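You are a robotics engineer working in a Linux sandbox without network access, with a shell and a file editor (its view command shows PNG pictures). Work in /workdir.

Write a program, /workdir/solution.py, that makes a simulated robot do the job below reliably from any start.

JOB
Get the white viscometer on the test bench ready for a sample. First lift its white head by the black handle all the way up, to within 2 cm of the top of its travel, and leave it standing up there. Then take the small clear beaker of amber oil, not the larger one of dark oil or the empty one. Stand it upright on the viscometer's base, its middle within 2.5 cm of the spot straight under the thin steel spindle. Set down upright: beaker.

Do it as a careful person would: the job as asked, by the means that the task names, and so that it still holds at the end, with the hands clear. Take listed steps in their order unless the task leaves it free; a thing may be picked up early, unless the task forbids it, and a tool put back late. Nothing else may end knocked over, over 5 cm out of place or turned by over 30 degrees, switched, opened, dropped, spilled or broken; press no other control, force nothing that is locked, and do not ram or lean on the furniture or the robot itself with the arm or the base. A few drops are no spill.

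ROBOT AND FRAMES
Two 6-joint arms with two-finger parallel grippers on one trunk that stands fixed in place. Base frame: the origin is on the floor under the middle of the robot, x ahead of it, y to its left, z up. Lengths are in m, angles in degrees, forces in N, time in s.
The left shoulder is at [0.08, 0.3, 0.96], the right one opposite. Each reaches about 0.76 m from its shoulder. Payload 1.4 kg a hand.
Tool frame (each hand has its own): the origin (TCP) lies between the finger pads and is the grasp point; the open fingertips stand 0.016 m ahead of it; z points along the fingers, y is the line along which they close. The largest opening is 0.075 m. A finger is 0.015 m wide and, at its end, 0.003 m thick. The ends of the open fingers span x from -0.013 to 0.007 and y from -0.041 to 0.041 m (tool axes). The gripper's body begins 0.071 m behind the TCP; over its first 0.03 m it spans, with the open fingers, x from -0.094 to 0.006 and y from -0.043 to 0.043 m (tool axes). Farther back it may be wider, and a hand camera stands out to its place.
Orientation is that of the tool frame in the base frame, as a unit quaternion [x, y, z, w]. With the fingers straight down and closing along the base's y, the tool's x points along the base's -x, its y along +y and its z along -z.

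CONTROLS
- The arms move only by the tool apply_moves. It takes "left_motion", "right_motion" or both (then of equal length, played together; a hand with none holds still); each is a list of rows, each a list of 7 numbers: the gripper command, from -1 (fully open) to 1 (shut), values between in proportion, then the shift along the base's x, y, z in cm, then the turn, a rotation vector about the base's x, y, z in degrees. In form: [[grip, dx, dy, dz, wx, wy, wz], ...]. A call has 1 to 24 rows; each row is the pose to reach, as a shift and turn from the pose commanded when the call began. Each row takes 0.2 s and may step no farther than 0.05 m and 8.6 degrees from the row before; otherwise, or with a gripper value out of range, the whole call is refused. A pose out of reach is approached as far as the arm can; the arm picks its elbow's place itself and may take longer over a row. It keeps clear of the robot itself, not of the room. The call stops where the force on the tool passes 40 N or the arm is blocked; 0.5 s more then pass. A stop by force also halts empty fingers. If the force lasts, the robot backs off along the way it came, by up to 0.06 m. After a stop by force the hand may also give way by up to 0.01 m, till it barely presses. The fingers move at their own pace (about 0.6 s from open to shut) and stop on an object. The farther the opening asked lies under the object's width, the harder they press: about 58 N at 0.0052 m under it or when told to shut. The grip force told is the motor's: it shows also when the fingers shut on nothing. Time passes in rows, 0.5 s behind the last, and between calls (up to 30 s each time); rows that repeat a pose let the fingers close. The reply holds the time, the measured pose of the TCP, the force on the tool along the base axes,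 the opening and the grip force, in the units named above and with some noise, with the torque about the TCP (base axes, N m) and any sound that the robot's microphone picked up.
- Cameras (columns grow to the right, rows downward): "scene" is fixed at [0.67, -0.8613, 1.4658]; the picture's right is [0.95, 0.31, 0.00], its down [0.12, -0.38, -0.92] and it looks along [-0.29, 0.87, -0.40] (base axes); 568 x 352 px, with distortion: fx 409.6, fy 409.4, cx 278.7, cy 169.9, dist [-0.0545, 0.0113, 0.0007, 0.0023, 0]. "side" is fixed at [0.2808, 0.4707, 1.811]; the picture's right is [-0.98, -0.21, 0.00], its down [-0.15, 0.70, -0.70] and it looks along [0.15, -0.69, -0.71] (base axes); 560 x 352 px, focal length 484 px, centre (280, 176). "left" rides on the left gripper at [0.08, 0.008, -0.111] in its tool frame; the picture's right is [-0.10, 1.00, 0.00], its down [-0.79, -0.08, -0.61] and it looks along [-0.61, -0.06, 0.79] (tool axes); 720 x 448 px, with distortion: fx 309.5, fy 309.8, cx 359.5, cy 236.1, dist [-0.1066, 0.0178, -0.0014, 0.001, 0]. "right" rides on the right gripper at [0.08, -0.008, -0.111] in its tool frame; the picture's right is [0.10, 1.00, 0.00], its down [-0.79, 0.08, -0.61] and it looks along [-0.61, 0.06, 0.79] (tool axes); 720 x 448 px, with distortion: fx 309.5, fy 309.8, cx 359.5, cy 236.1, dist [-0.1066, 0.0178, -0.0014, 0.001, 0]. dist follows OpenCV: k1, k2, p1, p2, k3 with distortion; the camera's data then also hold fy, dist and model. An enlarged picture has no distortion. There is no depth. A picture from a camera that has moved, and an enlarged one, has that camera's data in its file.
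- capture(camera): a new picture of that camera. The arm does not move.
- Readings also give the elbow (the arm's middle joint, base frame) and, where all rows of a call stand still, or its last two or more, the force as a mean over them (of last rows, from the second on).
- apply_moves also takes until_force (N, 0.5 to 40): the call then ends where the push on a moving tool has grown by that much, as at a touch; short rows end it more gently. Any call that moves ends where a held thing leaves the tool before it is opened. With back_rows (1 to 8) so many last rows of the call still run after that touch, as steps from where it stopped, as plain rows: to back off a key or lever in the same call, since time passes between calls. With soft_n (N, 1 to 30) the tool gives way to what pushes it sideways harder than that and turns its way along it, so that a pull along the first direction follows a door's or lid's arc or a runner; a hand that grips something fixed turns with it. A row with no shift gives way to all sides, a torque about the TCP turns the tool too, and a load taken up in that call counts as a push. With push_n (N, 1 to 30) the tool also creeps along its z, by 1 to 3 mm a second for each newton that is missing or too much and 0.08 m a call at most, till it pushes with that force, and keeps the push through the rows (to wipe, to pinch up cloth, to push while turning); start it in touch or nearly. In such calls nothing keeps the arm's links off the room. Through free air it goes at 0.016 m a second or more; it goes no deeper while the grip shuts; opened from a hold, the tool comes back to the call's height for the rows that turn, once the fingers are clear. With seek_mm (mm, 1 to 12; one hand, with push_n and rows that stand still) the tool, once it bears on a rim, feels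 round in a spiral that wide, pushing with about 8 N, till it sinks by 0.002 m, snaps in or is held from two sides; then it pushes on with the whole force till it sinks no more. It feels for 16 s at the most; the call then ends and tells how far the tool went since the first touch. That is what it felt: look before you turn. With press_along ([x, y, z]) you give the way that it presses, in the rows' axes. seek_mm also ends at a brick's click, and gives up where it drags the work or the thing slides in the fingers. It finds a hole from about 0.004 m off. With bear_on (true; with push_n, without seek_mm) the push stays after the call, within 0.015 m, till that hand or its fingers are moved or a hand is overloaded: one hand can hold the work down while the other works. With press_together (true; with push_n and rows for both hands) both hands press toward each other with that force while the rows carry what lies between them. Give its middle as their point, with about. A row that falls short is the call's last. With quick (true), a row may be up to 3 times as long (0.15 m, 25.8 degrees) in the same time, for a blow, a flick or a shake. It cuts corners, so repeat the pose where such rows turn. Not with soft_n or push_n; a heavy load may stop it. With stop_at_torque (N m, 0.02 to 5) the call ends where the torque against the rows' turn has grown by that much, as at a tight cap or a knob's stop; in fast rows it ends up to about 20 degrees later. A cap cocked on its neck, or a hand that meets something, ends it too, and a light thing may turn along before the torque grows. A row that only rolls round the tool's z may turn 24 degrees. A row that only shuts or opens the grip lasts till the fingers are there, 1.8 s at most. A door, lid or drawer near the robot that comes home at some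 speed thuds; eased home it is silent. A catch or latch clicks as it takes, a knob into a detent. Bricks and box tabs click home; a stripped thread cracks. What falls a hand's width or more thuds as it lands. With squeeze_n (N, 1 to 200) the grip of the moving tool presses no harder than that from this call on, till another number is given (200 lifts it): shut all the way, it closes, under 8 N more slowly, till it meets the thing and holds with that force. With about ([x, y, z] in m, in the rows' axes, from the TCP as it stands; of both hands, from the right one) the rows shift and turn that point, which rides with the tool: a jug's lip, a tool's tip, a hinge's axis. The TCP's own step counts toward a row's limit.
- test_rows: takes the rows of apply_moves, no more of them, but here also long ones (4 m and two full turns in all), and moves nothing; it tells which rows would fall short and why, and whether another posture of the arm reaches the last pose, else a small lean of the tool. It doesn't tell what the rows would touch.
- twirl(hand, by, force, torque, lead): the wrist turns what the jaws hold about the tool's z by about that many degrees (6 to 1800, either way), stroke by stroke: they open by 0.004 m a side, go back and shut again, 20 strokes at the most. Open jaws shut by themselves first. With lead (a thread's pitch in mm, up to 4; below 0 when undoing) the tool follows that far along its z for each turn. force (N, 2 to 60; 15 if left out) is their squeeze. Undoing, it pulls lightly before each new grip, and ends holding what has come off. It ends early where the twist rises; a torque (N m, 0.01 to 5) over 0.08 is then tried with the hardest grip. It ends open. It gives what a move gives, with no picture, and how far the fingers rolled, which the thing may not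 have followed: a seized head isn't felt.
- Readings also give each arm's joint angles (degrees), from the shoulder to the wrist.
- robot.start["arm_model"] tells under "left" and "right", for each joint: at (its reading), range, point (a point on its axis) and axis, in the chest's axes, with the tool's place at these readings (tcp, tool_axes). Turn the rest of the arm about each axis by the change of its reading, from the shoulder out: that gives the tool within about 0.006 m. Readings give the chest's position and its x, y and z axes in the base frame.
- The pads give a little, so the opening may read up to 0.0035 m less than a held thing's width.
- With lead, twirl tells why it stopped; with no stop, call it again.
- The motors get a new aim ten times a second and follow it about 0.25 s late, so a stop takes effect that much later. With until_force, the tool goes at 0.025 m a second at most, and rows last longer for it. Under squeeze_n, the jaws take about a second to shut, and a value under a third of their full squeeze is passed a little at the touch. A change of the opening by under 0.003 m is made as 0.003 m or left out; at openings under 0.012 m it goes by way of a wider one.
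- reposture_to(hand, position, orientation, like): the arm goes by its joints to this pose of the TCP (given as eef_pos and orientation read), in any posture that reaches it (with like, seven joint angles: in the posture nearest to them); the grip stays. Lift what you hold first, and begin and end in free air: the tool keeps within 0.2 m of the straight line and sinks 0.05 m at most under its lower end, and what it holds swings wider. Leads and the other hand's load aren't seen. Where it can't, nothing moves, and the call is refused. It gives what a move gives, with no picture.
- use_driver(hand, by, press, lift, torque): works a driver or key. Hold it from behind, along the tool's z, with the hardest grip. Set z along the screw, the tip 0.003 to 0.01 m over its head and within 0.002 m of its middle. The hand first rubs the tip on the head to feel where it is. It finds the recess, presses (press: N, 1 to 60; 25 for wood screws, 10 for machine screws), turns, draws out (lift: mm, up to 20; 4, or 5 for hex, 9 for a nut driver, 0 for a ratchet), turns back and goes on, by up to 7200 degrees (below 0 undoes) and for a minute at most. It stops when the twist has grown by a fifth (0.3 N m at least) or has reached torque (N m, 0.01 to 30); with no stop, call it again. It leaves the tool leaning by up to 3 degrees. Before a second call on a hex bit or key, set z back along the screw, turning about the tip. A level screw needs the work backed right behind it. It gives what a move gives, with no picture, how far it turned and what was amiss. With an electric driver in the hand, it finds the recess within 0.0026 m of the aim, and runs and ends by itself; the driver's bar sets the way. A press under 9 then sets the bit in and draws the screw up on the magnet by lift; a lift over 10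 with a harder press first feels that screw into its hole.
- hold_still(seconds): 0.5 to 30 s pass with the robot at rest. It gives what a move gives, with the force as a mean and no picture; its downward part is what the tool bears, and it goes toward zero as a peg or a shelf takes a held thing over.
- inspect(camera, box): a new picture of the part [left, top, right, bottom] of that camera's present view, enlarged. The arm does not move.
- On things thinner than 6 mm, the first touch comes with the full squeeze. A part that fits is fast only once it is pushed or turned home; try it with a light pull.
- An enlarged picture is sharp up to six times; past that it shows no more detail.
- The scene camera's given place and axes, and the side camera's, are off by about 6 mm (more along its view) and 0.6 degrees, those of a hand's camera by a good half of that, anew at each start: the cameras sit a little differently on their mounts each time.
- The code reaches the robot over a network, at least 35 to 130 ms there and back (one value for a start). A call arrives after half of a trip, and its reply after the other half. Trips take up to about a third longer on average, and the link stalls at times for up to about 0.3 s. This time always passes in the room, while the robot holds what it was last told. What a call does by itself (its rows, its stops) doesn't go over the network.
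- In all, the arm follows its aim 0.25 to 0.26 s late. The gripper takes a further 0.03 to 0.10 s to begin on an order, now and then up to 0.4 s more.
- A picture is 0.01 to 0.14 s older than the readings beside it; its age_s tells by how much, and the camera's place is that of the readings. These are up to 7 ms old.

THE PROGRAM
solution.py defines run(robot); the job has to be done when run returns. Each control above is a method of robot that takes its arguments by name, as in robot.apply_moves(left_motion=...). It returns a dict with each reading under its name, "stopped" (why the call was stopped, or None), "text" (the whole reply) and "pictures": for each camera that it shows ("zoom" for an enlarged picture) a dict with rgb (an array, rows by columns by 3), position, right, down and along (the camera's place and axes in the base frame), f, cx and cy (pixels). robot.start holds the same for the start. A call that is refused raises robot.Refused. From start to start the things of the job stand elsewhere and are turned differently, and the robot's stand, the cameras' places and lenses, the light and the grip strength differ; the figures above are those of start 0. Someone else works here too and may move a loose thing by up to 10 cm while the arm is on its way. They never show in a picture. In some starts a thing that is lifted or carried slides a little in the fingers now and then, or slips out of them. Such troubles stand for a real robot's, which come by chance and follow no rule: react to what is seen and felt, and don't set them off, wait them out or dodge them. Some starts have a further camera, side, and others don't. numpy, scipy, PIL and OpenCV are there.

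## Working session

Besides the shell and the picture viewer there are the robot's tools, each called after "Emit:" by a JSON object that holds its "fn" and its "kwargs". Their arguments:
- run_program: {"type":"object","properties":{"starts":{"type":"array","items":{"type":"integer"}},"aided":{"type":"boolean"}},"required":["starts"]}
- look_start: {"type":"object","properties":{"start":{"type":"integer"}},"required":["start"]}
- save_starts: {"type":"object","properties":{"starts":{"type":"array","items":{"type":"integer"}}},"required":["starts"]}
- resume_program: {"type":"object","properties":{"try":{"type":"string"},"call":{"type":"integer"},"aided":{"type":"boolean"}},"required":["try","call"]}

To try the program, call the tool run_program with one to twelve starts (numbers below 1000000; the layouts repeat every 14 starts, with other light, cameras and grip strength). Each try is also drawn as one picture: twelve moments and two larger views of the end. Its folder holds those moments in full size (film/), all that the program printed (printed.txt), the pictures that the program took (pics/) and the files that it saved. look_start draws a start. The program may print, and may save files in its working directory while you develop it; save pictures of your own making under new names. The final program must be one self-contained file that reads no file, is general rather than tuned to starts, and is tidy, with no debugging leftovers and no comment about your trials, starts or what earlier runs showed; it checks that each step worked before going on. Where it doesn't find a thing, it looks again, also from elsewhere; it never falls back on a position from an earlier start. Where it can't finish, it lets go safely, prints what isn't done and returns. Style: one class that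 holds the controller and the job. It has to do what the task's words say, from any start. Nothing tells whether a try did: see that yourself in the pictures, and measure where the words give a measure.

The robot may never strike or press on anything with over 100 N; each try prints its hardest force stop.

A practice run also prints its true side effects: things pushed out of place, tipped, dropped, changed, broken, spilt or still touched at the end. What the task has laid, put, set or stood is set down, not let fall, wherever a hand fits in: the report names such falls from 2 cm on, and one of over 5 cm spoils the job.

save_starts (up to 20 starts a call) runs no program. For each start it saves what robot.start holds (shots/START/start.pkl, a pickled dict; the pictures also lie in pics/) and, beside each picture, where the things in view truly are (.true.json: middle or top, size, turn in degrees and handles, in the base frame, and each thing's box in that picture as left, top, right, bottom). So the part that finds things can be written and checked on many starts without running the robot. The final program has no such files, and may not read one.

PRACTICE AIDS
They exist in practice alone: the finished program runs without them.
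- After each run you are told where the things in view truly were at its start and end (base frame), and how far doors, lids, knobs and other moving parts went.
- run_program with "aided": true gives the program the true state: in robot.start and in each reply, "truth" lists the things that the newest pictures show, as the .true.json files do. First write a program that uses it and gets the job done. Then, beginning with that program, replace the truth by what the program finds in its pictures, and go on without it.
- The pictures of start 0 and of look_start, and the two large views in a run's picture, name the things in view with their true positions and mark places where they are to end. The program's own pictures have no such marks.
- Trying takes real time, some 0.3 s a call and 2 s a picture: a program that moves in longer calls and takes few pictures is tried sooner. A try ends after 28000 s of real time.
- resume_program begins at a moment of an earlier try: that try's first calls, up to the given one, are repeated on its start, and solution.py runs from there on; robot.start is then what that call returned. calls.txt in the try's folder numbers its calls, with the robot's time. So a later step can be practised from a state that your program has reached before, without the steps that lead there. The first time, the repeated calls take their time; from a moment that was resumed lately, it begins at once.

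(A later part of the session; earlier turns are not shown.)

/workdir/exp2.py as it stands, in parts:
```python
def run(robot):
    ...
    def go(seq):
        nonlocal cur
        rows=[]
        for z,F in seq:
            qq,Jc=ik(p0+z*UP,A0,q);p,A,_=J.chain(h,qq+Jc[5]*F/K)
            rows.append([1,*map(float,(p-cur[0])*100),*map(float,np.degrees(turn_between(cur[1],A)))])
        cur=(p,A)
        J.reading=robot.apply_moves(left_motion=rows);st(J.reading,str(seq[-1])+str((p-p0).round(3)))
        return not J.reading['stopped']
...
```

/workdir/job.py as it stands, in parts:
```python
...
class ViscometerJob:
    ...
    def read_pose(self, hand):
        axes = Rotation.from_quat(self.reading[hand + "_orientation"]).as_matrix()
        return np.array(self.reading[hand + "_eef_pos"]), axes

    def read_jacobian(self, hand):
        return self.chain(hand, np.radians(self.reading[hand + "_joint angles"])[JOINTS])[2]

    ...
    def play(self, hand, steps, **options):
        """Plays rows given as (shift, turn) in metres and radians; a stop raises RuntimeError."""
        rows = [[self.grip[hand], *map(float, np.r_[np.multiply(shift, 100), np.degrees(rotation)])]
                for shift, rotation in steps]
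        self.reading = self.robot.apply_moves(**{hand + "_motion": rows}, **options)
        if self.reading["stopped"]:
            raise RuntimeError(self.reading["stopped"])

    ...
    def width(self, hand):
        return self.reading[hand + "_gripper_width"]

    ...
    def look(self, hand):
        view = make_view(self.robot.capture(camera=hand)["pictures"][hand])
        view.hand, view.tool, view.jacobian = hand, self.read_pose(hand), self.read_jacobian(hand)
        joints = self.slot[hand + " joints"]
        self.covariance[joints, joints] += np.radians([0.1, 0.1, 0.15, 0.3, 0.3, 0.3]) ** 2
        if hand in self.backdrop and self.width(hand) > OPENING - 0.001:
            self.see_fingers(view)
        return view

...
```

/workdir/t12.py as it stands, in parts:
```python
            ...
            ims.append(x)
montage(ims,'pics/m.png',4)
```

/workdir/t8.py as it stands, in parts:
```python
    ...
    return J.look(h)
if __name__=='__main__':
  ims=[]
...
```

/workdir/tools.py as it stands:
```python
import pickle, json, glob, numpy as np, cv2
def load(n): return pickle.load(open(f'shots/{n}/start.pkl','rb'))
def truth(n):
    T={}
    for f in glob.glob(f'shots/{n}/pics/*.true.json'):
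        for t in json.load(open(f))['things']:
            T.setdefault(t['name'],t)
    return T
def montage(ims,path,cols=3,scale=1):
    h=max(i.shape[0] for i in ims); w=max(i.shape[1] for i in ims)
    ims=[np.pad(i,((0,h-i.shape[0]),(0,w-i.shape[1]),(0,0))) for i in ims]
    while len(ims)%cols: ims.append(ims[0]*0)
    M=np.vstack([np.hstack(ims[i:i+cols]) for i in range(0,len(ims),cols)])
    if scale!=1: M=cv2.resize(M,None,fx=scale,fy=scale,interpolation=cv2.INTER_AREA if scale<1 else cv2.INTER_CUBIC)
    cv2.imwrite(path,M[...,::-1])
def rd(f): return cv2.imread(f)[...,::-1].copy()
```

Emit:
{"fn": "run_program", "kwargs": {"starts": [3,4], "aided": true}}

```text
start 3: the program ran to its end; ended at 187 s after 176 calls; force stops 0; side effects: none; picture: runs/010_start3/film.png
truly, at the start (base frame, m): viscometer head middle [0.723, 0.05, 1.05], slid to 0.105 (shut 0.0, open 0.105); fresh oil beaker middle [0.474, 0.14, 0.905], turned -41.0 degrees; viscometer pad top [0.69, 0.05, 0.876], turned 90.0 degrees; particle counter door middle [0.591, -0.328, 1.004], turned to 0.0 degrees (shut 0.0, open 110.0); empty beaker middle [0.553, -0.13, 0.905], turned -90.0 degrees; pressure switch middle [0.515, -0.188, 0.668], turned 149.0 degrees; pressure switch middle [0.516, -0.124, 0.668], turned 167.0 degrees; aluminium test block middle [0.503, -0.504, 0.676], turned -93.0 degrees; switches drawer middle [0.63, -0.155, 0.682], slid to 0.0 (shut 0.0, open 0.384); stirring rod middle [0.5, -0.65, 0.864], turned -90.0 degrees; viscometer spindle middle [0.69, 0.05, 0.919], turned to 0.0 degrees (shut 0.0, open 360.0); viscometer button middle [0.66, -0.015, 0.884], slid to -0.0 (shut 0.0, open 0.005); sipper probe middle [0.69, -0.325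, 1.17], slid to 0.0 (shut 0.0, open 0.155); bench scale middle [0.79, 0.45, 0.869], turned -90.0 degrees; gauge blocks drawer middle [0.63, -0.605, 0.682], slid to 0.0 (shut 0.0, open 0.384)
truly, at the end (base frame, m): viscometer head middle [0.723, 0.05, 1.155], slid to 0.0 (shut 0.0, open 0.105); fresh oil beaker middle [0.688, 0.052, 0.921], turned -30.0 degrees; viscometer pad top [0.69, 0.05, 0.876], turned 90.0 degrees; particle counter door middle [0.591, -0.328, 1.004], turned to 0.0 degrees (shut 0.0, open 110.0); particle counter button middle [0.591, -0.512, 0.97], slid to -0.0 (shut 0.0, open 0.005); empty beaker middle [0.553, -0.13, 0.905], turned -90.0 degrees; sipper probe middle [0.69, -0.325, 1.17], slid to 0.0 (shut 0.0, open 0.155)
truly, parts that move: viscometer head slides from 0 (shut) to 105 (open) mm: 105 at the start, 0 to 105 on the way, 0 at the end; particle counter door turns from 0 (shut) to 110 (open) degrees: 0 at the start, 0 to 0 on the way, 0 at the end; switches drawer slides from 0 (shut) to 384 (open) mm: 0 at the start, 0 to 0 on the way, 0 at the end; viscometer spindle turns from 0 (shut) to 360 (open) degrees: 0 at the start, 0 to 0 on the way, 0 at the end; viscometer button slides from 0 (shut) to 5 (open) mm: -0 at the start, -0 to -0 on the way, -0 at the end; sipper probe slides from 0 (shut) to 155 (open) mm: 0 at the start, 0 to 0 on the way, 0 at the end; gauge blocks drawer slides from 0 (shut) to 384 (open) mm: 0 at the start, 0 to 0 on the way, 0 at the end; bench scale tare button slides from 0 (shut) to 2 (open) mm: -0 at the start, -0 to -0 on the way, -0 at the end
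Letting go to try again: the beaker is not where it was.
Letting go to try again: the beaker is not where it was.
Letting go to try again: the beaker is not where it was.
Done: the head is up and the beaker is under the spindle.

start 4: the program ran to its end; ended at 143 s after 117 calls; force stops 0; side effects: none; picture: runs/010_start4/film.png
truly, at the start (base frame, m): viscometer head middle [0.773, -0.05, 1.05], slid to 0.105 (shut 0.0, open 0.105); fresh oil beaker middle [0.64, 0.081, 0.905], turned 55.0 degrees; viscometer pad top [0.74, -0.05, 0.876], turned 90.0 degrees; empty beaker middle [0.617, -0.23, 0.905], turned -90.0 degrees; particle counter door middle [0.641, -0.428, 1.004], turned to 0.0 degrees (shut 0.0, open 110.0); pressure switch middle [0.636, -0.221, 0.668], turned 148.0 degrees; switches drawer middle [0.68, -0.255, 0.682], slid to 0.0 (shut 0.0, open 0.384); bench scale tare button middle [0.754, 0.295, 0.879], slid to -0.0 (shut 0.0, open 0.002); spring cartridge middle [0.56, 0.62, 0.887], turned -90.0 degrees; viscometer button middle [0.71, -0.115, 0.884], slid to -0.0 (shut 0.0, open 0.005); viscometer spindle middle [0.74, -0.05, 0.919], turned to 0.0 degrees (shut 0.0, open 360.0); aluminium test block middle [0.618, -0.607, 0.676], turned -85.0 degrees; bench scale middle [0.84, 0.35, 0.869], turned -90.0 degrees
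truly, at the end (base frame, m): viscometer head middle [0.773, -0.05, 1.149], slid to 0.0057 (shut 0.0, open 0.105); fresh oil beaker middle [0.739, -0.048, 0.921], turned 35.0 degrees; viscometer pad top [0.74, -0.05, 0.876], turned 90.0 degrees; particle counter door middle [0.641, -0.428, 1.004], turned to 0.0 degrees (shut 0.0, open 110.0); empty beaker middle [0.617, -0.23, 0.905], turned -90.0 degrees
truly, parts that move: viscometer head slides from 0 (shut) to 105 (open) mm: 105 at the start, 0 to 105 on the way, 5.7 at the end; particle counter door turns from 0 (shut) to 110 (open) degrees: 0 at the start, 0 to 0 on the way, 0 at the end; switches drawer slides from 0 (shut) to 384 (open) mm: 0 at the start, 0 to 0 on the way, 0 at the end; bench scale tare button slides from 0 (shut) to 2 (open) mm: -0 at the start, -0 to -0 on the way, -0 at the end; viscometer button slides from 0 (shut) to 5 (open) mm: -0 at the start, -0 to -0 on the way, -0 at the end; viscometer spindle turns from 0 (shut) to 360 (open) degrees: 0 at the start, 0 to 0 on the way, 0 at the end; sipper probe slides from 0 (shut) to 155 (open) mm: 0 at the start, 0 to 0 on the way, 0 at the end; red cartridge plunger slides from 0 (shut) to 26 (open) mm: -0 at the start, -0 to -0 on the way, -0 at the end
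Letting go to try again: stopped in row 9 (right hand): the arm was blocked (hand on something outside); the commanded pose is now the measured one.
Done: the head is up and the beaker is under the spindle.
```

```bash
cd /workdir; cat runs/010_start3/trace.txt | cut -c1-170; echo; cat runs/010_start4/trace.txt | cut -c1-170
```

```text
5 see_fingers  ('right', False, [0, 0, 0, 0, 0, 0]) 0.0s
5 see_viscometer True ('right', [18, -25, -2], 'yaw -2.1 lift -0', [0.0, -0.0, -0.1, 0.0, 0.6, -0.5]) 1.0s
8 see_fingers  ('left', False, [0, 0, 0, 0, 0, 0]) 0.0s
8 see_viscometer True ('left', [1, 2, -3], 'yaw 0.9 lift -0', [-0.1, 0.3, 0.1, 0.5, 0.1, 1.7]) 0.1s
8 see_handle True ('left', [1, 1, -3], 'yaw 0.9 lift -0', [-0.1, 0.3, 0.1, 0.5, 0.1, 1.7]) 0.2s
10 see_fingers  ('left', False, [1, 0, 0, 0, 1, 1]) 0.0s
10 see_viscometer True ('left', [1, -2, 1], 'yaw -0.1 lift 0', [-0.4, 0.1, 0.0, 0.9, -1.0, 0.2]) 0.1s
14 see_viscometer True ('left', [1, -3, 3], 'yaw -0.1 lift -0', [-0.3, 0.2, -0.2, 0.9, -1.3, 0.5]) 0.1s
18 stroke  (103, 105, [-3.2, 0.6, 1.7], 0.0088) 0.0s
18 lift_head  ('left', 17) 0.4s
20 let_go  ('left',) 0.0s
22 see_fingers  ('left', True, [4, 2, -3, 2, 2, 1]) 0.0s
22 see_viscometer True ('left', [0, -3, 0], 'yaw -0.0 lift 0', [-0.5, 0.0, 0.6, -0.1, -1.4, 0.3]) 0.1s
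22 see_handle False ('left', [0, -3, 0], 'yaw -0.0 lift 98', [-0.5, 0.0, 0.6, -0.1, -1.4, 0.3]) 0.2s
24 see_viscometer True ('left', [0, -3, 0], 'yaw 0.0 lift 98', [-0.5, 0.1, 0.6, -0.1, -1.2, 0.4]) 0.1s
24 see_handle False ('left', [0, -3, 0], 'yaw 0.0 lift 98', [-0.5, 0.1, 0.6, -0.1, -1.2, 0.4]) 0.1s
27 see_fingers  ('right', False, [0, 1, -1, 2, 0, -1]) 0.0s
27 see_viscometer True ('right', [0, -3, 0], 'yaw -0.0 lift 98', [0.4, -0.4, -0.2, 0.5, -0.8, -2.1]) 0.1s
27 see_handle False ('right', [0, -3, 0], 'yaw -0.0 lift 73', [0.4, -0.4, -0.2, 0.5, -0.8, -2.1]) 0.1s
29   ! None ['left hand out of reach, approached as far as the arm can: row 1 (row 1: joint 4 at its end (1 is at the shoulder); short by 0.01 m and 2.0 degrees)']
30   ! None ['left hand out of reach, approached as far as the arm can: row 2 (row 2: joint 4 at its end (1 is at the shoulder); short by 0.017 m and 3.0 degrees)']
31   ! None ['left hand out of reach, approached as far as the arm can: row 1 (row 1: joint 4 at its end (1 is at the shoulder); short by 0.011 m and 2.0 degrees)']
32   ! None ['left hand out of reach, approached as far as the arm can: row 1 (row 1: joint 4 at its end (1 is at the shoulder); short by 0.011 m and 2.0 degrees)']
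33 see_viscometer False ('left', [0, -3, 0], 'yaw -0.0 lift 73', [-0.5, 0.0, 0.6, -0.1, -1.2, 0.4]) 0.2s
33 see_handle False ('left', [0, -3, 0], 'yaw -0.0 lift 73', [-0.5, 0.0, 0.6, -0.1, -1.2, 0.4]) 0.2s
35   ! None ['right hand out of reach, approached as far as the arm can: row 2 (row 2: joint 4 at its end (1 is at the shoulder); short by 0.009 m and 2.0 degrees)']
36 see_fingers  ('right', True, [0, 0, 2, 1, -1, 1]) 0.0s
36 see_viscometer False ('right', [0, -2, -1], 'yaw 0.1 lift 73', [0.5, -0.4, -0.3, 0.6, -0.8, -2.2]) 0.1s
36 see_handle False ('right', [0, -2, -1], 'yaw 0.1 lift 73', [0.5, -0.4, -0.3, 0.6, -0.8, -2.2]) 0.1s
39 see_viscometer True ('left', [0, -2, -1], 'yaw 0.0 lift 73', [-0.5, 0.1, 0.6, 0.0, -1.2, 0.3]) 0.1s
39 see_handle True ('left', [0, -3, -1], 'yaw -0.0 lift 104', [-0.4, 0.1, 0.5, -0.0, -1.1, 0.1]) 0.2s
41   HELPED False False
41 see_beaker True ('left', [0, 0, 0], 'rel', [177, 65, -264], 'tilt 31.0', 'w', 0.0746) 0.1s
43 see_viscometer True ('left', [1, -3, -1], 'yaw -0.0 lift 104', [-0.4, 0.1, 0.5, -0.0, -1.2, 0.1]) 0.1s
43   HELPED False False
43 see_beaker True ('left', [0, 0, 0], 'rel', [184, 6, -203], 'tilt 29.5', 'w', 0.0746) 0.1s
45   HELPED True [25, -13, -13]
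45 see_beaker False ('left', [25, -13, -13], 'rel', [147, -4, -139], 'tilt 59.4', 'w', 0.0746) 0.0s
45 pick_up EXC RuntimeError('the beaker is not where it was')
47 let_go  ('left',) 0.0s
49 see_viscometer True ('left', [0, -2, -1], 'yaw -0.0 lift 104', [-0.5, 0.1, 0.5, -0.1, -1.1, 0.3]) 0.1s
49 see_handle False ('left', [0, -2, -1], 'yaw -0.0 lift 93', [-0.5, 0.1, 0.5, -0.1, -1.1, 0.3]) 0.1s
51 see_viscometer True ('left', [0, -2, -1], 'yaw -0.0 lift 93', [-0.5, 0.1, 0.5, 0.0, -1.1, 0.3]) 0.1s
51 see_handle False ('left', [0, -2, -1], 'yaw -0.0 lift 63', [-0.5, 0.1, 0.5, 0.0, -1.1, 0.3]) 0.1s
54 see_viscometer True ('right', [0, -2, -1], 'yaw -0.0 lift 63', [0.6, -0.4, -0.3, 0.6, -0.8, -2.2]) 0.1s
54 see_handle False ('right', [0, -2, -1], 'yaw -0.0 lift 63', [0.6, -0.4, -0.3, 0.6, -0.8, -2.2]) 0.1s
56   ! None ['left hand out of reach, approached as far as the arm can: row 1 (row 1: joint 4 at its end (1 is at the shoulder); short by 0.008 m and 1.0 degrees)']
57   ! None ['left hand out of reach, approached as far as the arm can: row 1 (row 1: joint 4 at its end (1 is at the shoulder); short by 0.02 m and 3.0 degrees)']
58   ! None ['left hand out of reach, approached as far as the arm can: row 1 (row 1: joint 4 at its end (1 is at the shoulder); short by 0.017 m and 3.0 degrees)']
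59   ! None ['left hand out of reach, approached as far as the arm can: row 1 (row 1: joint 4 at its end (1 is at the shoulder); short by 0.01 m and 2.0 degrees)']
60 see_viscometer False ('left', [0, -2, -1], 'yaw -0.0 lift 63', [-0.5, 0.1, 0.5, 0.0, -1.1, 0.3]) 0.2s
60 see_handle False ('left', [0, -2, -1], 'yaw -0.0 lift 63', [-0.5, 0.1, 0.5, 0.0, -1.1, 0.3]) 0.2s
62   ! None ['right hand out of reach, approached as far as the arm can: row 2 (row 2: joint 4 at its end (1 is at the shoulder); short by 0.019 m and 4.0 degrees)']
63   ! None ['right hand out of reach, approached as far as the arm can: row 1 (row 1: joint 4 at its end (1 is at the shoulder); short by 0.009 m and 1.0 degrees)']
64   ! None ['right hand out of reach, approached as far as the arm can: row 1 (row 1: joint 4 at its end (1 is at the shoulder); short by 0.007 m and 1.0 degrees)']
65 see_viscometer False ('right', [0, -2, -1], 'yaw -0.0 lift 63', [0.6, -0.4, -0.3, 0.6, -0.8, -2.2]) 0.2s
65 see_handle False ('right', [0, -2, -1], 'yaw -0.0 lift 63', [0.6, -0.4, -0.3, 0.6, -0.8, -2.2]) 0.2s
68 see_viscometer True ('left', [0, -2, -1], 'yaw -0.0 lift 63', [-0.4, 0.1, 0.5, 0.1, -1.1, 0.3]) 0.1s
68 see_handle True ('left', [1, -2, -1], 'yaw -0.1 lift 104', [-0.3, 0.1, 0.5, 0.0, -1.0, 0.2]) 0.2s
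68   HELPED False False
68 see_beaker True ('left', [0, 0, 0], 'rel', [99, 14, -268], 'tilt 34.5', 'w', 0.0746) 0.1s
70 see_viscometer True ('left', [1, -2, -1], 'yaw -0.1 lift 104', [-0.3, 0.1, 0.4, 0.0, -1.1, 0.2]) 0.1s
70   HELPED True [27, -12, -25]
70 see_beaker False ('left', [27, -12, -25], 'rel', [207, -3, -233], 'tilt 30.4', 'w', 0.0746) 0.1s
70 pick_up EXC RuntimeError('the beaker is not where it was')
72 let_go  ('left',) 0.0s
74 see_viscometer True ('left', [1, -2, -1], 'yaw -0.1 lift 104', [-0.3, 0.1, 0.4, -0.0, -1.1, 0.3]) 0.1s
74 see_handle False ('left', [1, -2, -1], 'yaw -0.1 lift 108', [-0.3, 0.1, 0.4, -0.0, -1.1, 0.3]) 0.1s
76 see_viscometer True ('left', [0, -2, -1], 'yaw -0.1 lift 108', [-0.3, 0.1, 0.4, 0.0, -0.9, 0.4]) 0.1s
76 see_handle False ('left', [0, -2, -1], 'yaw -0.1 lift 73', [-0.3, 0.1, 0.4, 0.0, -0.9, 0.4]) 0.1s
79 see_viscometer True ('right', [0, -2, -1], 'yaw -0.1 lift 73', [0.6, -0.4, -0.2, 0.6, -0.7, -2.2]) 0.1s
79 see_handle False ('right', [0, -2, -1], 'yaw -0.1 lift 37', [0.6, -0.4, -0.2, 0.6, -0.7, -2.2]) 0.1s
81   ! None ['left hand out of reach, approached as far as the arm can: row 2 (row 2: joint 4 at its end (1 is at the shoulder); short by 0.028 m and 5.0 degrees)']
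82   ! None ['left hand out of reach, approached as far as the arm can: row 1 (row 1: joint 4 at its end (1 is at the shoulder); short by 0.013 m and 2.0 degrees)']
83   ! None ['left hand out of reach, approached as far as the arm can: row 1 (row 1: joint 4 at its end (1 is at the shoulder); short by 0.013 m and 2.0 degrees)']
84   ! None ['left hand out of reach, approached as far as the arm can: row 1 (row 1: joint 4 at its end (1 is at the shoulder); short by 0.008 m and 1.0 degrees)']
85 see_viscometer False ('left', [0, -2, -1], 'yaw -0.1 lift 37', [-0.3, 0.1, 0.4, 0.0, -1.0, 0.4]) 0.2s
85 see_handle False ('left', [0, -2, -1], 'yaw -0.1 lift 37', [-0.3, 0.1, 0.4, 0.0, -1.0, 0.4]) 0.2s
87   ! None ['right hand out of reach, approached as far as the arm can: row 2 (row 2: joint 4 at its end (1 is at the shoulder); short by 0.019 m and 4.0 degrees)']
88   ! None ['right hand out of reach, approached as far as the arm can: row 1 (row 1: joint 4 at its end (1 is at the shoulder); short by 0.01 m and 2.0 degrees)']
89   ! None ['right hand out of reach, approached as far as the arm can: row 1 (row 1: joint 4 at its end (1 is at the shoulder); short by 0.009 m and 2.0 degrees)']
90 see_viscometer False ('right', [0, -2, -1], 'yaw -0.1 lift 37', [0.6, -0.4, -0.2, 0.6, -0.7, -2.2]) 0.1s
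90 see_handle False ('right', [0, -2, -1], 'yaw -0.1 lift 37', [0.6, -0.4, -0.2, 0.6, -0.7, -2.2]) 0.1s
93 see_viscometer True ('left', [0, -2, -1], 'yaw -0.1 lift 37', [-0.3, 0.1, 0.4, 0.1, -1.0, 0.3]) 0.1s
93 see_handle True ('left', [0, -2, -1], 'yaw -0.1 lift 104', [-0.2, 0.1, 0.4, 0.1, -0.9, 0.3]) 0.2s
93   HELPED False False
93 see_beaker True ('left', [0, 0, 0], 'rel', [96, 14, -269], 'tilt 34.5', 'w', 0.0746) 0.1s
95 see_viscometer True ('left', [0, -2, -1], 'yaw -0.1 lift 104', [-0.2, 0.1, 0.3, 0.1, -1.1, 0.2]) 0.1s
95   HELPED True [27, -13, -26]
95 see_beaker False ('left', [27, -13, -26], 'rel', [204, -3, -232], 'tilt 30.5', 'w', 0.0746) 0.1s
95 pick_up EXC RuntimeError('the beaker is not where it was')
97 let_go  ('left',) 0.0s
99 see_viscometer True ('left', [0, -2, -1], 'yaw -0.1 lift 104', [-0.4, 0.2, 0.3, 0.0, -0.9, 0.3]) 0.1s
99 see_handle False ('left', [0, -2, -1], 'yaw -0.1 lift -8', [-0.4, 0.2, 0.3, 0.0, -0.9, 0.3]) 0.1s
101 see_viscometer True ('left', [0, -2, -1], 'yaw -0.1 lift -8', [-0.4, 0.2, 0.4, 0.1, -1.1, 0.2]) 0.1s
101 see_handle False ('left', [0, -2, -1], 'yaw -0.1 lift 73', [-0.4, 0.2, 0.4, 0.1, -1.1, 0.2]) 0.1s
104 see_viscometer True ('right', [0, -2, -1], 'yaw -0.1 lift 73', [0.6, -0.4, -0.3, 0.6, -0.7, -2.1]) 0.1s
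104 see_handle False ('right', [0, -2, -1], 'yaw -0.1 lift 37', [0.6, -0.4, -0.3, 0.6, -0.7, -2.1]) 0.1s
106   ! None ['left hand out of reach, approached as far as the arm can: row 2 (row 2: joint 4 at its end (1 is at the shoulder); short by 0.029 m and 5.0 degrees)']
107   ! None ['left hand out of reach, approached as far as the arm can: row 1 (row 1: joint 4 at its end (1 is at the shoulder); short by 0.016 m and 3.0 degrees)']
108   ! None ['left hand out of reach, approached as far as the arm can: row 1 (row 1: joint 4 at its end (1 is at the shoulder); short by 0.015 m and 2.0 degrees)']
109   ! None ['left hand out of reach, approached as far as the arm can: row 1 (row 1: joint 4 at its end (1 is at the shoulder); short by 0.009 m and 1.0 degrees)']
110 see_viscometer False ('left', [0, -2, -1], 'yaw -0.1 lift 37', [-0.4, 0.2, 0.4, 0.1, -1.1, 0.2]) 0.2s
110 see_handle False ('left', [0, -2, -1], 'yaw -0.1 lift 37', [-0.4, 0.2, 0.4, 0.1, -1.1, 0.2]) 0.2s
112   ! None ['right hand out of reach, approached as far as the arm can: row 2 (row 2: joint 4 at its end (1 is at the shoulder); short by 0.012 m and 3.0 degrees)']
113   ! None ['right hand out of reach, approached as far as the arm can: row 1 (row 1: joint 4 at its end (1 is at the shoulder); short by 0.01 m and 2.0 degrees)']
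114 see_viscometer False ('right', [0, -2, -1], 'yaw -0.1 lift 37', [0.6, -0.4, -0.3, 0.6, -0.7, -2.1]) 0.1s
114 see_handle False ('right', [0, -2, -1], 'yaw -0.1 lift 37', [0.6, -0.4, -0.3, 0.6, -0.7, -2.1]) 0.1s
117 see_viscometer True ('left', [0, -2, -1], 'yaw -0.1 lift 37', [-0.4, 0.1, 0.3, 0.1, -1.0, 0.2]) 0.1s
117 see_handle True ('left', [0, -2, -1], 'yaw -0.1 lift 104', [-0.3, 0.1, 0.3, 0.1, -1.0, 0.2]) 0.2s
117   HELPED False False
117 see_beaker True ('left', [0, 0, 0], 'rel', [95, 15, -269], 'tilt 34.8', 'w', 0.0746) 0.1s
119 see_viscometer True ('left', [0, -2, -1], 'yaw -0.1 lift 104', [-0.3, 0.2, 0.3, 0.1, -1.1, 0.2]) 0.1s
119   HELPED False False
119 see_beaker True ('left', [0, 0, 0], 'rel', [178, -2, -205], 'tilt 29.8', 'w', 0.0746) 0.1s
121   HELPED True [19, -9, -8]
121 see_beaker True ('left', [0, 0, 0], 'rel', [119, 0, -126], 'tilt 60.2', 'w', 0.0746) 0.0s
123 see_beaker True ('left', [6, -5, -1], 'rel', [82, -4, -79], 'tilt 70.3', 'w', 0.0746) 0.1s
126 see_beaker True ('left', [3, -5, 0], 'rel', [32, 0, -65], 'tilt 70.3', 'w', 0.0746) 0.1s
130 see_beaker True ('left', [2, -5, -1], 'rel', [-1, -1, -65], 'tilt 69.9', 'w', 0.0746) 0.1s
132 see_beaker True ('left', [2, -6, -1], 'rel', [-1, -1, -65], 'tilt 69.9', 'w', 0.0653) 0.1s
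133 stroke  (15, 13, [0.2, 0.2, -5.1], 0.0653) 0.0s
134 see_beaker True ('left', [2, -5, 1], 'rel', [-1, 0, -65], 'tilt 70.3', 'w', 0.0653) 0.1s
134 pick_up  ('left',) 1.1s
135 see_beaker True ('left', [3, -5, 1], 'rel', [-1, 0, -65], 'tilt 70.3', 'w', 0.0653) 0.1s
138 see_beaker True ('left', [2, -5, -1], 'rel', [-2, -1, -66], 'tilt 70.1', 'w', 0.0653) 0.1s
140 see_beaker True ('left', [2, -5, 0], 'rel', [-2, -1, -65], 'tilt 69.9', 'w', 0.0653) 0.0s
142 see_beaker True ('left', [2, -4, 1], 'rel', [-2, 0, -65], 'tilt 70.1', 'w', 0.0653) 0.1s
145 see_beaker True ('left', [4, -1, 1], 'rel', [-1, 0, -65], 'tilt 70.0', 'w', 0.0653) 0.1s
147 see_beaker True ('left', [3, -2, 1], 'rel', [-1, 0, -66], 'tilt 70.1', 'w', 0.0653) 0.1s
147 carry  ('left',) 0.9s
148 stroke  (-13, -8, [0.2, -1.2, -0.4], 0.0653) 0.0s
149 stroke  (-2, -4, [-1.6, 0.5, 1.3], 0.0653) 0.0s
150 stroke  (-2, -1, [-8.1, 3.3, 0.9], 0.0653) 0.0s
151 stroke  (-2, -1, [-9.7, 4.2, 2.8], 0.0653) 0.0s
151 set_down  ('left',) 0.0s
154 let_go  ('left',) 0.0s
157 see_viscometer True ('left', [0, -2, -1], 'yaw -0.1 lift 104', [-0.3, 0.2, 0.3, 0.0, -1.1, 0.2]) 0.1s
157 see_handle False ('left', [0, -2, -1], 'yaw -0.1 lift 32', [-0.3, 0.2, 0.3, 0.0, -1.1, 0.2]) 0.2s
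159 see_viscometer True ('left', [0, -2, -1], 'yaw -0.1 lift 32', [-0.2, 0.2, 0.4, 0.1, -0.9, 0.4]) 0.1s
159 see_handle False ('left', [0, -2, -1], 'yaw -0.1 lift 68', [-0.2, 0.2, 0.4, 0.1, -0.9, 0.4]) 0.1s
162 see_viscometer True ('right', [0, -2, -1], 'yaw -0.1 lift 68', [0.7, -0.4, -0.3, 0.6, -0.7, -2.1]) 0.1s
162 see_handle False ('right', [0, -2, -1], 'yaw -0.1 lift 68', [0.7, -0.4, -0.3, 0.6, -0.7, -2.1]) 0.1s
164   ! None ['left hand out of reach, approached as far as the arm can: row 2 (row 2: joint 4 at its end (1 is at the shoulder); short by 0.028 m and 5.0 degrees)']
165   ! None ['left hand out of reach, approached as far as the arm can: row 1 (row 1: joint 4 at its end (1 is at the shoulder); short by 0.012 m and 2.0 degrees)']
166   ! None ['left hand out of reach, approached as far as the arm can: row 1 (row 1: joint 4 at its end (1 is at the shoulder); short by 0.01 m and 1.0 degrees)']
167   ! None ['left hand out of reach, approached as far as the arm can: row 1 (row 1: joint 4 at its end (1 is at the shoulder); short by 0.009 m and 1.0 degrees)']
168 see_viscometer False ('left', [0, -2, -1], 'yaw -0.1 lift 68', [-0.2, 0.2, 0.4, 0.1, -0.9, 0.4]) 0.2s
168 see_handle False ('left', [0, -2, -1], 'yaw -0.1 lift 68', [-0.2, 0.2, 0.4, 0.1, -0.9, 0.4]) 0.2s
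170   ! None ['right hand out of reach, approached as far as the arm can: row 2 (row 2: joint 4 at its end (1 is at the shoulder); short by 0.015 m and 3.0 degrees)']
171   ! None ['right hand out of reach, approached as far as the arm can: row 1 (row 1: joint 4 at its end (1 is at the shoulder); short by 0.007 m and 1.0 degrees)']
172 see_viscometer False ('right', [0, -2, -1], 'yaw -0.1 lift 68', [0.7, -0.4, -0.3, 0.6, -0.7, -2.1]) 0.2s
172 see_handle False ('right', [0, -2, -1], 'yaw -0.1 lift 68', [0.7, -0.4, -0.3, 0.6, -0.7, -2.1]) 0.2s
175 see_viscometer True ('left', [0, -2, -1], 'yaw -0.1 lift 68', [-0.2, 0.1, 0.4, 0.2, -0.9, 0.4]) 0.1s
175 see_handle True ('left', [0, -2, -1], 'yaw -0.1 lift 104', [-0.1, 0.2, 0.3, 0.2, -0.8, 0.4]) 0.2s
175   HELPED False False
175 see_beaker True ('left', [0, 0, 0], 'rel', [322, -33, -252], 'tilt 34.8', 'w', 0.075) 0.1s

5 see_fingers  ('right', True, [0, 1, 1, 3, 1, 4]) 0.0s
5 see_viscometer False ('right', [-140, 50, 0], 'yaw 0.0 lift 0', [0.0, 0.0, 0.0, 0.0, 0.0, 0.0]) 1.3s
8 see_fingers  ('left', False, [0, 0, 0, 0, 0, 0]) 0.0s
8 see_viscometer True ('left', [13, -2, -4], 'yaw -0.8 lift 0', [0.0, -0.2, -0.4, -1.6, 1.8, -1.5]) 0.8s
9   ! None ['left hand out of reach, approached as far as the arm can: row 6 (row 6: joint 4 at its end (1 is at the shoulder); short by 0.009 m and 2.0 degrees)']
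11 see_viscometer True ('right', [2, -4, -4], 'yaw -1.2 lift 0', [-0.6, 0.3, 0.2, 0.8, -0.2, 5.9]) 0.2s
11 see_handle True ('right', [2, -3, -4], 'yaw -1.2 lift -0', [-0.6, 0.3, 0.2, 0.8, -0.4, 5.9]) 0.2s
13 see_viscometer True ('right', [-1, 0, -2], 'yaw -0.1 lift 0', [-1.0, 0.2, 0.2, 1.2, -1.4, 4.2]) 0.1s
17 see_viscometer True ('right', [0, 2, 0], 'yaw -0.0 lift -1', [-0.9, 0.4, 0.1, 0.9, -1.8, 4.5]) 0.1s
21 stroke  (104, 105, [1.1, 1.1, -0.5], 0.0088) 0.1s
21 lift_head  ('right', 17) 0.4s
23 let_go  ('right',) 0.0s
25 see_viscometer True ('right', [-1, 1, 0], 'yaw -0.1 lift -0', [-0.9, 0.3, 0.1, 0.7, -1.5, 4.6]) 0.1s
25 see_handle False ('right', [-1, 1, 0], 'yaw -0.1 lift 12', [-0.9, 0.3, 0.1, 0.7, -1.5, 4.6]) 0.1s
27 see_viscometer True ('right', [-1, 1, 0], 'yaw -0.1 lift 12', [-0.9, 0.3, 0.1, 0.7, -1.3, 4.6]) 0.1s
27 see_handle False ('right', [-1, 1, 0], 'yaw -0.1 lift 108', [-0.9, 0.3, 0.1, 0.7, -1.3, 4.6]) 0.1s
30 see_fingers  ('left', False, [-1, 0, 1, -2, 0, -2]) 0.0s
30 see_viscometer True ('left', [0, -1, 0], 'yaw -0.4 lift 108', [0.5, -0.8, -0.5, -1.0, 1.9, -0.7]) 0.1s
30 see_handle True ('left', [1, -2, 0], 'yaw -0.4 lift 80', [0.6, -0.7, -0.5, -1.1, 2.2, -0.8]) 0.2s
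32 see_viscometer True ('right', [1, -1, 0], 'yaw -0.4 lift 80', [-1.1, 0.4, 0.1, 1.0, -1.4, 4.2]) 0.1s
36 see_viscometer True ('right', [1, -1, 0], 'yaw -0.4 lift 80', [-1.0, 0.4, 0.1, 0.9, -1.6, 4.5]) 0.1s
40   ! stopped in row 9 (right hand): the arm was blocked (hand on something outside); the commanded pose is now the measured one []
40 stroke EXC RuntimeError('stopped in row 9 (right hand): the arm was blocked (hand on something outside); the commanded pose is now the measured one')
40 lift_head EXC RuntimeError('stopped in row 9 (right hand): the arm was blocked (hand on something outside); the commanded pose is now the measured one')
42 let_go  ('right',) 0.0s
45 see_viscometer True ('right', [1, -2, 0], 'yaw -0.4 lift 80', [-1.1, 0.3, 0.1, 0.8, -1.5, 4.7]) 0.1s
45 see_handle False ('right', [1, -2, 0], 'yaw -0.4 lift 12', [-1.1, 0.3, 0.1, 0.8, -1.5, 4.7]) 0.1s
47 see_viscometer True ('right', [1, -2, 0], 'yaw -0.4 lift 12', [-1.0, 0.3, 0.0, 0.8, -1.3, 4.7]) 0.1s
47 see_handle False ('right', [1, -2, 0], 'yaw -0.4 lift 108', [-1.0, 0.3, 0.0, 0.8, -1.3, 4.7]) 0.1s
50 see_fingers  ('left', False, [-1, 0, 2, -4, 0, -2]) 0.0s
50 see_viscometer True ('left', [1, -3, 0], 'yaw -0.5 lift 108', [0.7, -0.8, -0.6, -1.0, 2.1, -0.7]) 0.1s
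50 see_handle False ('left', [1, -3, 0], 'yaw -0.5 lift 73', [0.7, -0.8, -0.6, -1.0, 2.1, -0.7]) 0.1s
52   ! None ['right hand out of reach, approached as far as the arm can: row 3 (row 3: joint 4 at its end (1 is at the shoulder); short by 0.021 m and 3.0 degrees)']
53   ! None ['right hand out of reach, approached as far as the arm can: row 1 (row 1: joint 4 at its end (1 is at the shoulder); short by 0.009 m and 1.0 degrees)']
54   ! None ['right hand out of reach, approached as far as the arm can: row 1 (row 1: joint 4 at its end (1 is at the shoulder); short by 0.008 m and 1.0 degrees)']
55 see_viscometer False ('right', [1, -3, 0], 'yaw -0.5 lift 73', [-1.1, 0.4, 0.0, 0.8, -1.3, 4.7]) 0.3s
55 see_handle False ('right', [1, -3, 0], 'yaw -0.5 lift 73', [-1.1, 0.4, 0.0, 0.8, -1.3, 4.7]) 0.3s
57   ! None ['left hand out of reach, approached as far as the arm can: row 1 (row 1: joint 4 at its end (1 is at the shoulder); short by 0.011 m and 2.0 degrees)']
58   ! None ['left hand out of reach, approached as far as the arm can: row 1 (row 1: joint 4 at its end (1 is at the shoulder); short by 0.008 m and 2.0 degrees)']
59   ! None ['left hand out of reach, approached as far as the arm can: row 1 (row 1: joint 4 at its end (1 is at the shoulder); short by 0.019 m and 3.0 degrees)']
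60   ! None ['left hand out of reach, approached as far as the arm can: row 1 (row 1: joint 4 at its end (1 is at the shoulder); short by 0.015 m and 3.0 degrees)']
61 see_fingers  ('left', True, [-1, 1, 1, -4, 0, -4]) 0.0s
61 see_viscometer False ('left', [1, -2, 0], 'yaw -0.5 lift 73', [0.8, -0.7, -0.5, -1.2, 2.2, -0.7]) 0.3s
61 see_handle False ('left', [1, -2, 0], 'yaw -0.5 lift 73', [0.8, -0.7, -0.5, -1.2, 2.2, -0.7]) 0.3s
64 see_viscometer True ('right', [1, -2, 0], 'yaw -0.5 lift 73', [-1.0, 0.4, -0.1, 0.8, -1.4, 4.5]) 0.1s
64 see_handle True ('right', [1, -2, 0], 'yaw -0.5 lift 98', [-1.0, 0.4, -0.1, 0.8, -1.4, 4.5]) 0.2s
66   HELPED False False
66 see_beaker True ('right', [0, 0, 0], 'rel', [431, 37, -259], 'tilt 30.3', 'w', 0.075) 0.1s
68 see_viscometer True ('right', [1, -2, -1], 'yaw -0.5 lift 98', [-1.1, 0.4, -0.0, 1.0, -1.1, 4.6]) 0.1s
68   HELPED False False
68 see_beaker True ('right', [0, 0, 0], 'rel', [231, 2, -207], 'tilt 30.0', 'w', 0.075) 0.1s
71   HELPED True [21, 7, -9]
71 see_beaker True ('right', [0, 0, 0], 'rel', [121, 1, -122], 'tilt 59.8', 'w', 0.075) 0.2s
73 see_beaker True ('right', [6, 1, 0], 'rel', [81, -5, -75], 'tilt 70.0', 'w', 0.075) 0.1s
76 see_beaker True ('right', [6, -1, 0], 'rel', [32, -2, -67], 'tilt 70.1', 'w', 0.075) 0.2s
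78 see_beaker True ('right', [5, -1, 0], 'rel', [-1, 1, -65], 'tilt 70.0', 'w', 0.075) 0.2s
80 see_beaker True ('right', [6, -2, 0], 'rel', [-1, 1, -64], 'tilt 69.9', 'w', 0.0651) 0.2s
81 stroke  (15, 7, [-1.2, -0.3, -3.8], 0.0651) 0.0s
82 see_beaker True ('right', [6, -2, 3], 'rel', [0, 0, -64], 'tilt 69.6', 'w', 0.0651) 0.2s
82 pick_up  ('right',) 1.9s
86 see_beaker True ('right', [6, -1, 1], 'rel', [-1, 1, -63], 'tilt 70.0', 'w', 0.0651) 0.2s
89 see_beaker True ('right', [6, 1, 3], 'rel', [0, 1, -64], 'tilt 69.9', 'w', 0.0651) 0.2s
91 see_beaker True ('right', [7, -3, 2], 'rel', [0, 0, -64], 'tilt 69.9', 'w', 0.0651) 0.2s
93 see_beaker True ('right', [5, -3, 1], 'rel', [-1, 0, -64], 'tilt 70.2', 'w', 0.0651) 0.1s
95 see_beaker True ('right', [4, -4, 1], 'rel', [-1, 0, -64], 'tilt 70.1', 'w', 0.0651) 0.1s
99 see_beaker True ('right', [4, -3, 0], 'rel', [-1, 1, -64], 'tilt 70.1', 'w', 0.0651) 0.1s
102 see_beaker True ('right', [6, -5, 1], 'rel', [-1, 0, -63], 'tilt 69.5', 'w', 0.0651) 0.0s
102 carry  ('right',) 1.5s
103 stroke  (-11, 9, [-1.6, 0.5, -0.9], 0.0651) 0.0s
104 stroke  (-2, -10, [7.8, 3.3, -1.5], 0.0651) 0.0s
105 stroke  (-2, -6, [-5.0, -2.0, -0.8], 0.0651) 0.0s
106 stroke  (-2, -2, [8.3, 4.7, -0.8], 0.0651) 0.0s
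107 stroke  (-2, -2, [-12.1, -5.5, -0.3], 0.0651) 0.0s
108 stroke  (-2, 1, [11.2, 4.2, 0.4], 0.0651) 0.0s
108 set_down  ('right',) 0.2s
111 let_go  ('right',) 0.2s
114 see_viscometer True ('right', [1, -3, -1], 'yaw -0.5 lift 98', [-0.9, 0.4, -0.1, 0.9, -1.4, 4.6]) 0.1s
114 see_handle False ('right', [1, -3, -1], 'yaw -0.5 lift 2', [-0.9, 0.4, -0.1, 0.9, -1.4, 4.6]) 0.2s
116 see_viscometer True ('right', [1, -3, -1], 'yaw -0.5 lift 2', [-0.8, 0.4, -0.1, 0.9, -1.0, 4.9]) 0.1s
116 see_handle True ('right', [1, -3, -1], 'yaw -0.5 lift 98', [-0.8, 0.4, -0.1, 0.9, -1.1, 5.0]) 0.2s
116   HELPED False False
116 see_beaker True ('right', [0, 0, 0], 'rel', [458, -118, -249], 'tilt 31.1', 'w', 0.075) 0.1s
```

View /workdir/runs/010_start4/film.png

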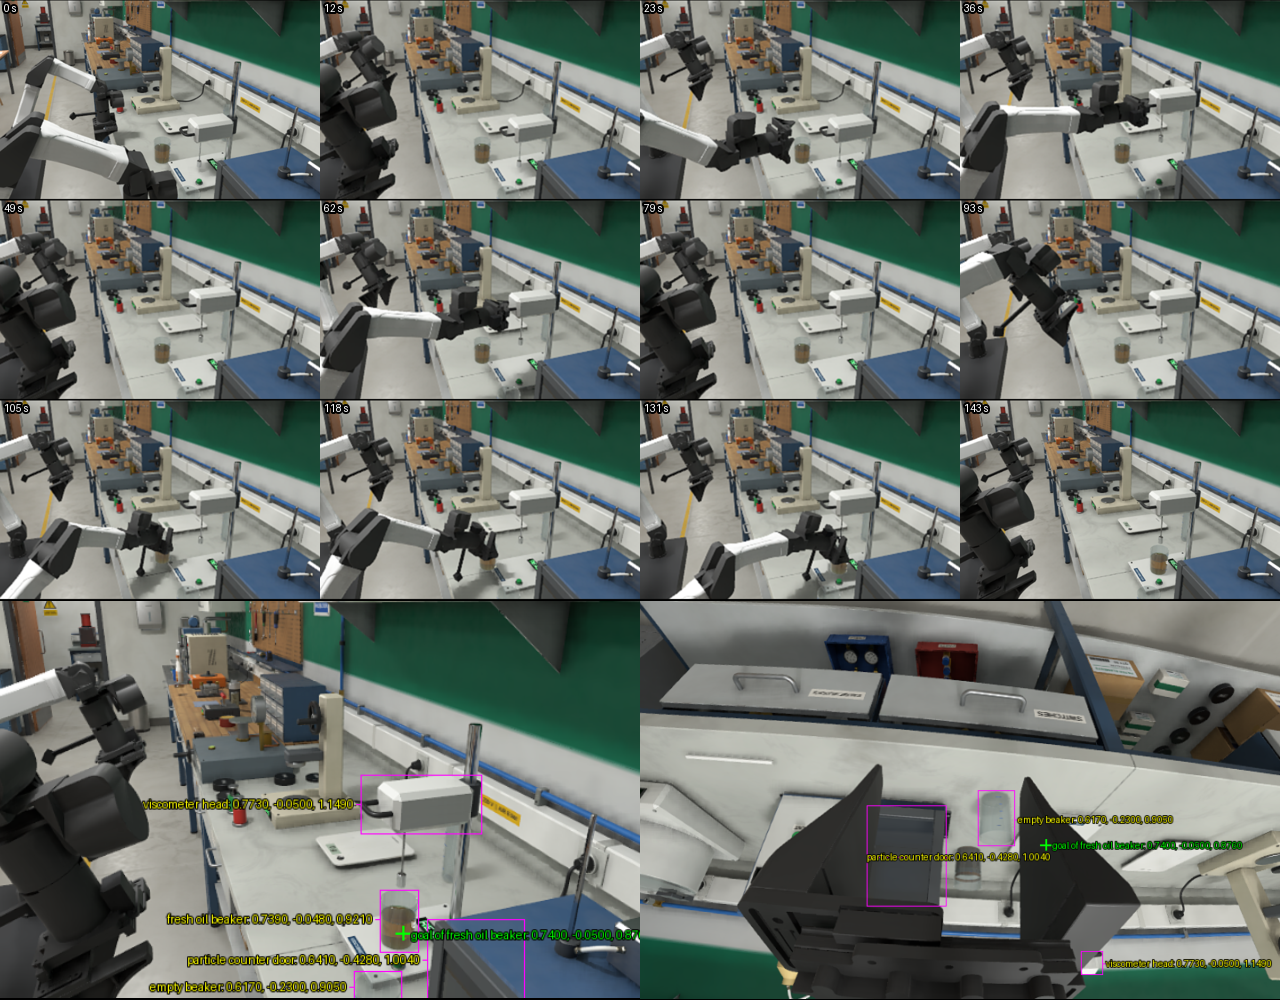

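```bash
cd /workdir; cat > lg.py <<'E'
import pickle,sys,numpy as np
from tools import *
def loadlog(r): return pickle.load(open(f'runs/{r}/log.pkl','rb'))
if __name__=='__main__':
    L=loadlog(sys.argv[1])
    if sys.argv[2]=='m':
        for i in range(int(sys.argv[3]),int(sys.argv[4])):
            k,kw,o=L[i]
            if k=='apply_moves':
                h='left' if 'left_motion' in kw else 'right';m=kw[h+'_motion']
                print(i,h[0],len(m),[round(x,2) for x in m[-1]],o[h+'_eef_pos'],o[h+'_joint angles'],o[h+'_force'],o[h+'_gripper_width'])
    else:
        ims=[]
        for i in map(int,sys.argv[3:]):
            k,kw,o=L[i];im=o['pictures'][kw['camera']]['rgb'].copy();cv2.putText(im,f"{i} {kw['camera']}",(5,20),0,.7,(255,0,0),2);ims.append(im)
        montage(ims,'pics/m.png',3 if len(ims)>4 else 2,.75 if len(ims)>4 else 1)
E
python3 lg.py 010_start4 m 96 112; python3 lg.py 010_start4 p 5 8 11 25 30 64 66 68 116
```

```text
96 r 3 [1.0, 4.42, -0.09, -0.03, 0.53, 0.18, -4.38] [0.6946, -0.0463, 0.9765] [25.1, 49.8, 0.0, 63.3, -5.7, 103.7, 0.2] [-5.3, -2.0, -1.0] 0.0651
97 r 1 [1.0, 0.14, -0.01, -1.13, -0.69, 1.21, -0.27] [0.6962, -0.0474, 0.9687] [25.1, 51.1, 0.0, 62.0, -4.4, 104.3, 0.3] [0.9, -0.6, -1.1] 0.0651
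98 r 1 [1.0, 0.01, 0.08, -0.51, -0.27, 0.48, 0.22] [0.6959, -0.0467, 0.9631] [25.1, 51.6, 0.0, 61.7, -4.1, 104.3, 0.3] [-3.4, -1.9, -2.6] 0.0651
100 r 3 [1.0, 4.5, 0.09, -0.06, -0.0, 0.09, -4.0] [0.7423, -0.0434, 0.9654] [24.4, 73.2, 0.0, 20.1, 15.5, 107.0, 1.1] [1.0, 0.5, -2.1] 0.0651
101 r 1 [1.0, -0.11, -0.19, -0.24, -0.04, 0.55, -0.38] [0.741, -0.0445, 0.9591] [24.4, 74.6, 0.0, 17.6, 17.9, 107.2, 1.3] [1.6, 0.5, -2.2] 0.0651
103 r 4 [1.0, 0.52, 0.25, 1.2, 1.27, -2.74, 0.03] [0.7463, -0.045, 0.9679] [24.2, 76.8, 0.0, 13.0, 17.8, 107.4, 1.5] [-1.6, 0.5, -0.9] 0.0651
104 r 2 [1.0, -0.13, -0.02, -1.05, -0.48, 1.2, 0.1] [0.7475, -0.0441, 0.9581] [24.2, 73.9, 0.0, 21.4, 12.4, 107.4, 1.5] [7.8, 3.3, -1.5] 0.0651
105 r 2 [1.0, -0.15, -0.04, -1.07, -0.49, 1.22, 0.09] [0.7442, -0.0445, 0.9517] [24.3, 75.1, 0.0, 18.9, 15.5, 107.4, 1.5] [-5.0, -2.0, -0.8] 0.0651
106 r 2 [1.0, -0.19, -0.05, -1.05, -0.48, 1.22, 0.09] [0.7456, -0.044, 0.9492] [24.2, 73.7, 0.0, 22.8, 12.3, 107.1, 1.6] [8.3, 4.7, -0.8] 0.0651
107 r 2 [1.0, -0.2, -0.06, -1.04, -0.49, 1.22, 0.08] [0.7438, -0.0452, 0.9474] [24.1, 72.8, 0.0, 24.3, 12.3, 106.9, 1.6] [-12.1, -5.5, -0.3] 0.0651
108 r 2 [1.0, -0.21, -0.06, -1.01, -0.47, 1.19, 0.08] [0.7451, -0.045, 0.948] [24.2, 72.2, 0.0, 26.2, 10.2, 107.0, 1.6] [11.2, 4.2, 0.4] 0.0651
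109 r 2 [-1.0, 0.0, 0.0, 0.0, 0.0, 0.0, 0.0] [0.7441, -0.0449, 0.946] [24.2, 72.2, 0.0, 26.3, 10.6, 107.1, 1.6] [4.2, 1.9, -0.3] 0.075
110 r 8 [-1.0, -9.36, -1.02, 3.36, 0.0, 0.0, 0.0] [0.6498, -0.0578, 0.9624] [27.2, 41.4, 0.0, 78.2, -7.6, 109.6, 2.7] [10.5, 4.8, 0.4] 0.075
111 r 3 [-1.0, -1.84, -0.2, 6.86, 0.0, 0.0, 0.0] [0.6306, -0.0591, 1.0274] [28.1, 34.2, 0.0, 75.1, 2.7, 110.5, 3.0] [-0.2, -1.1, -3.7] 0.075
```

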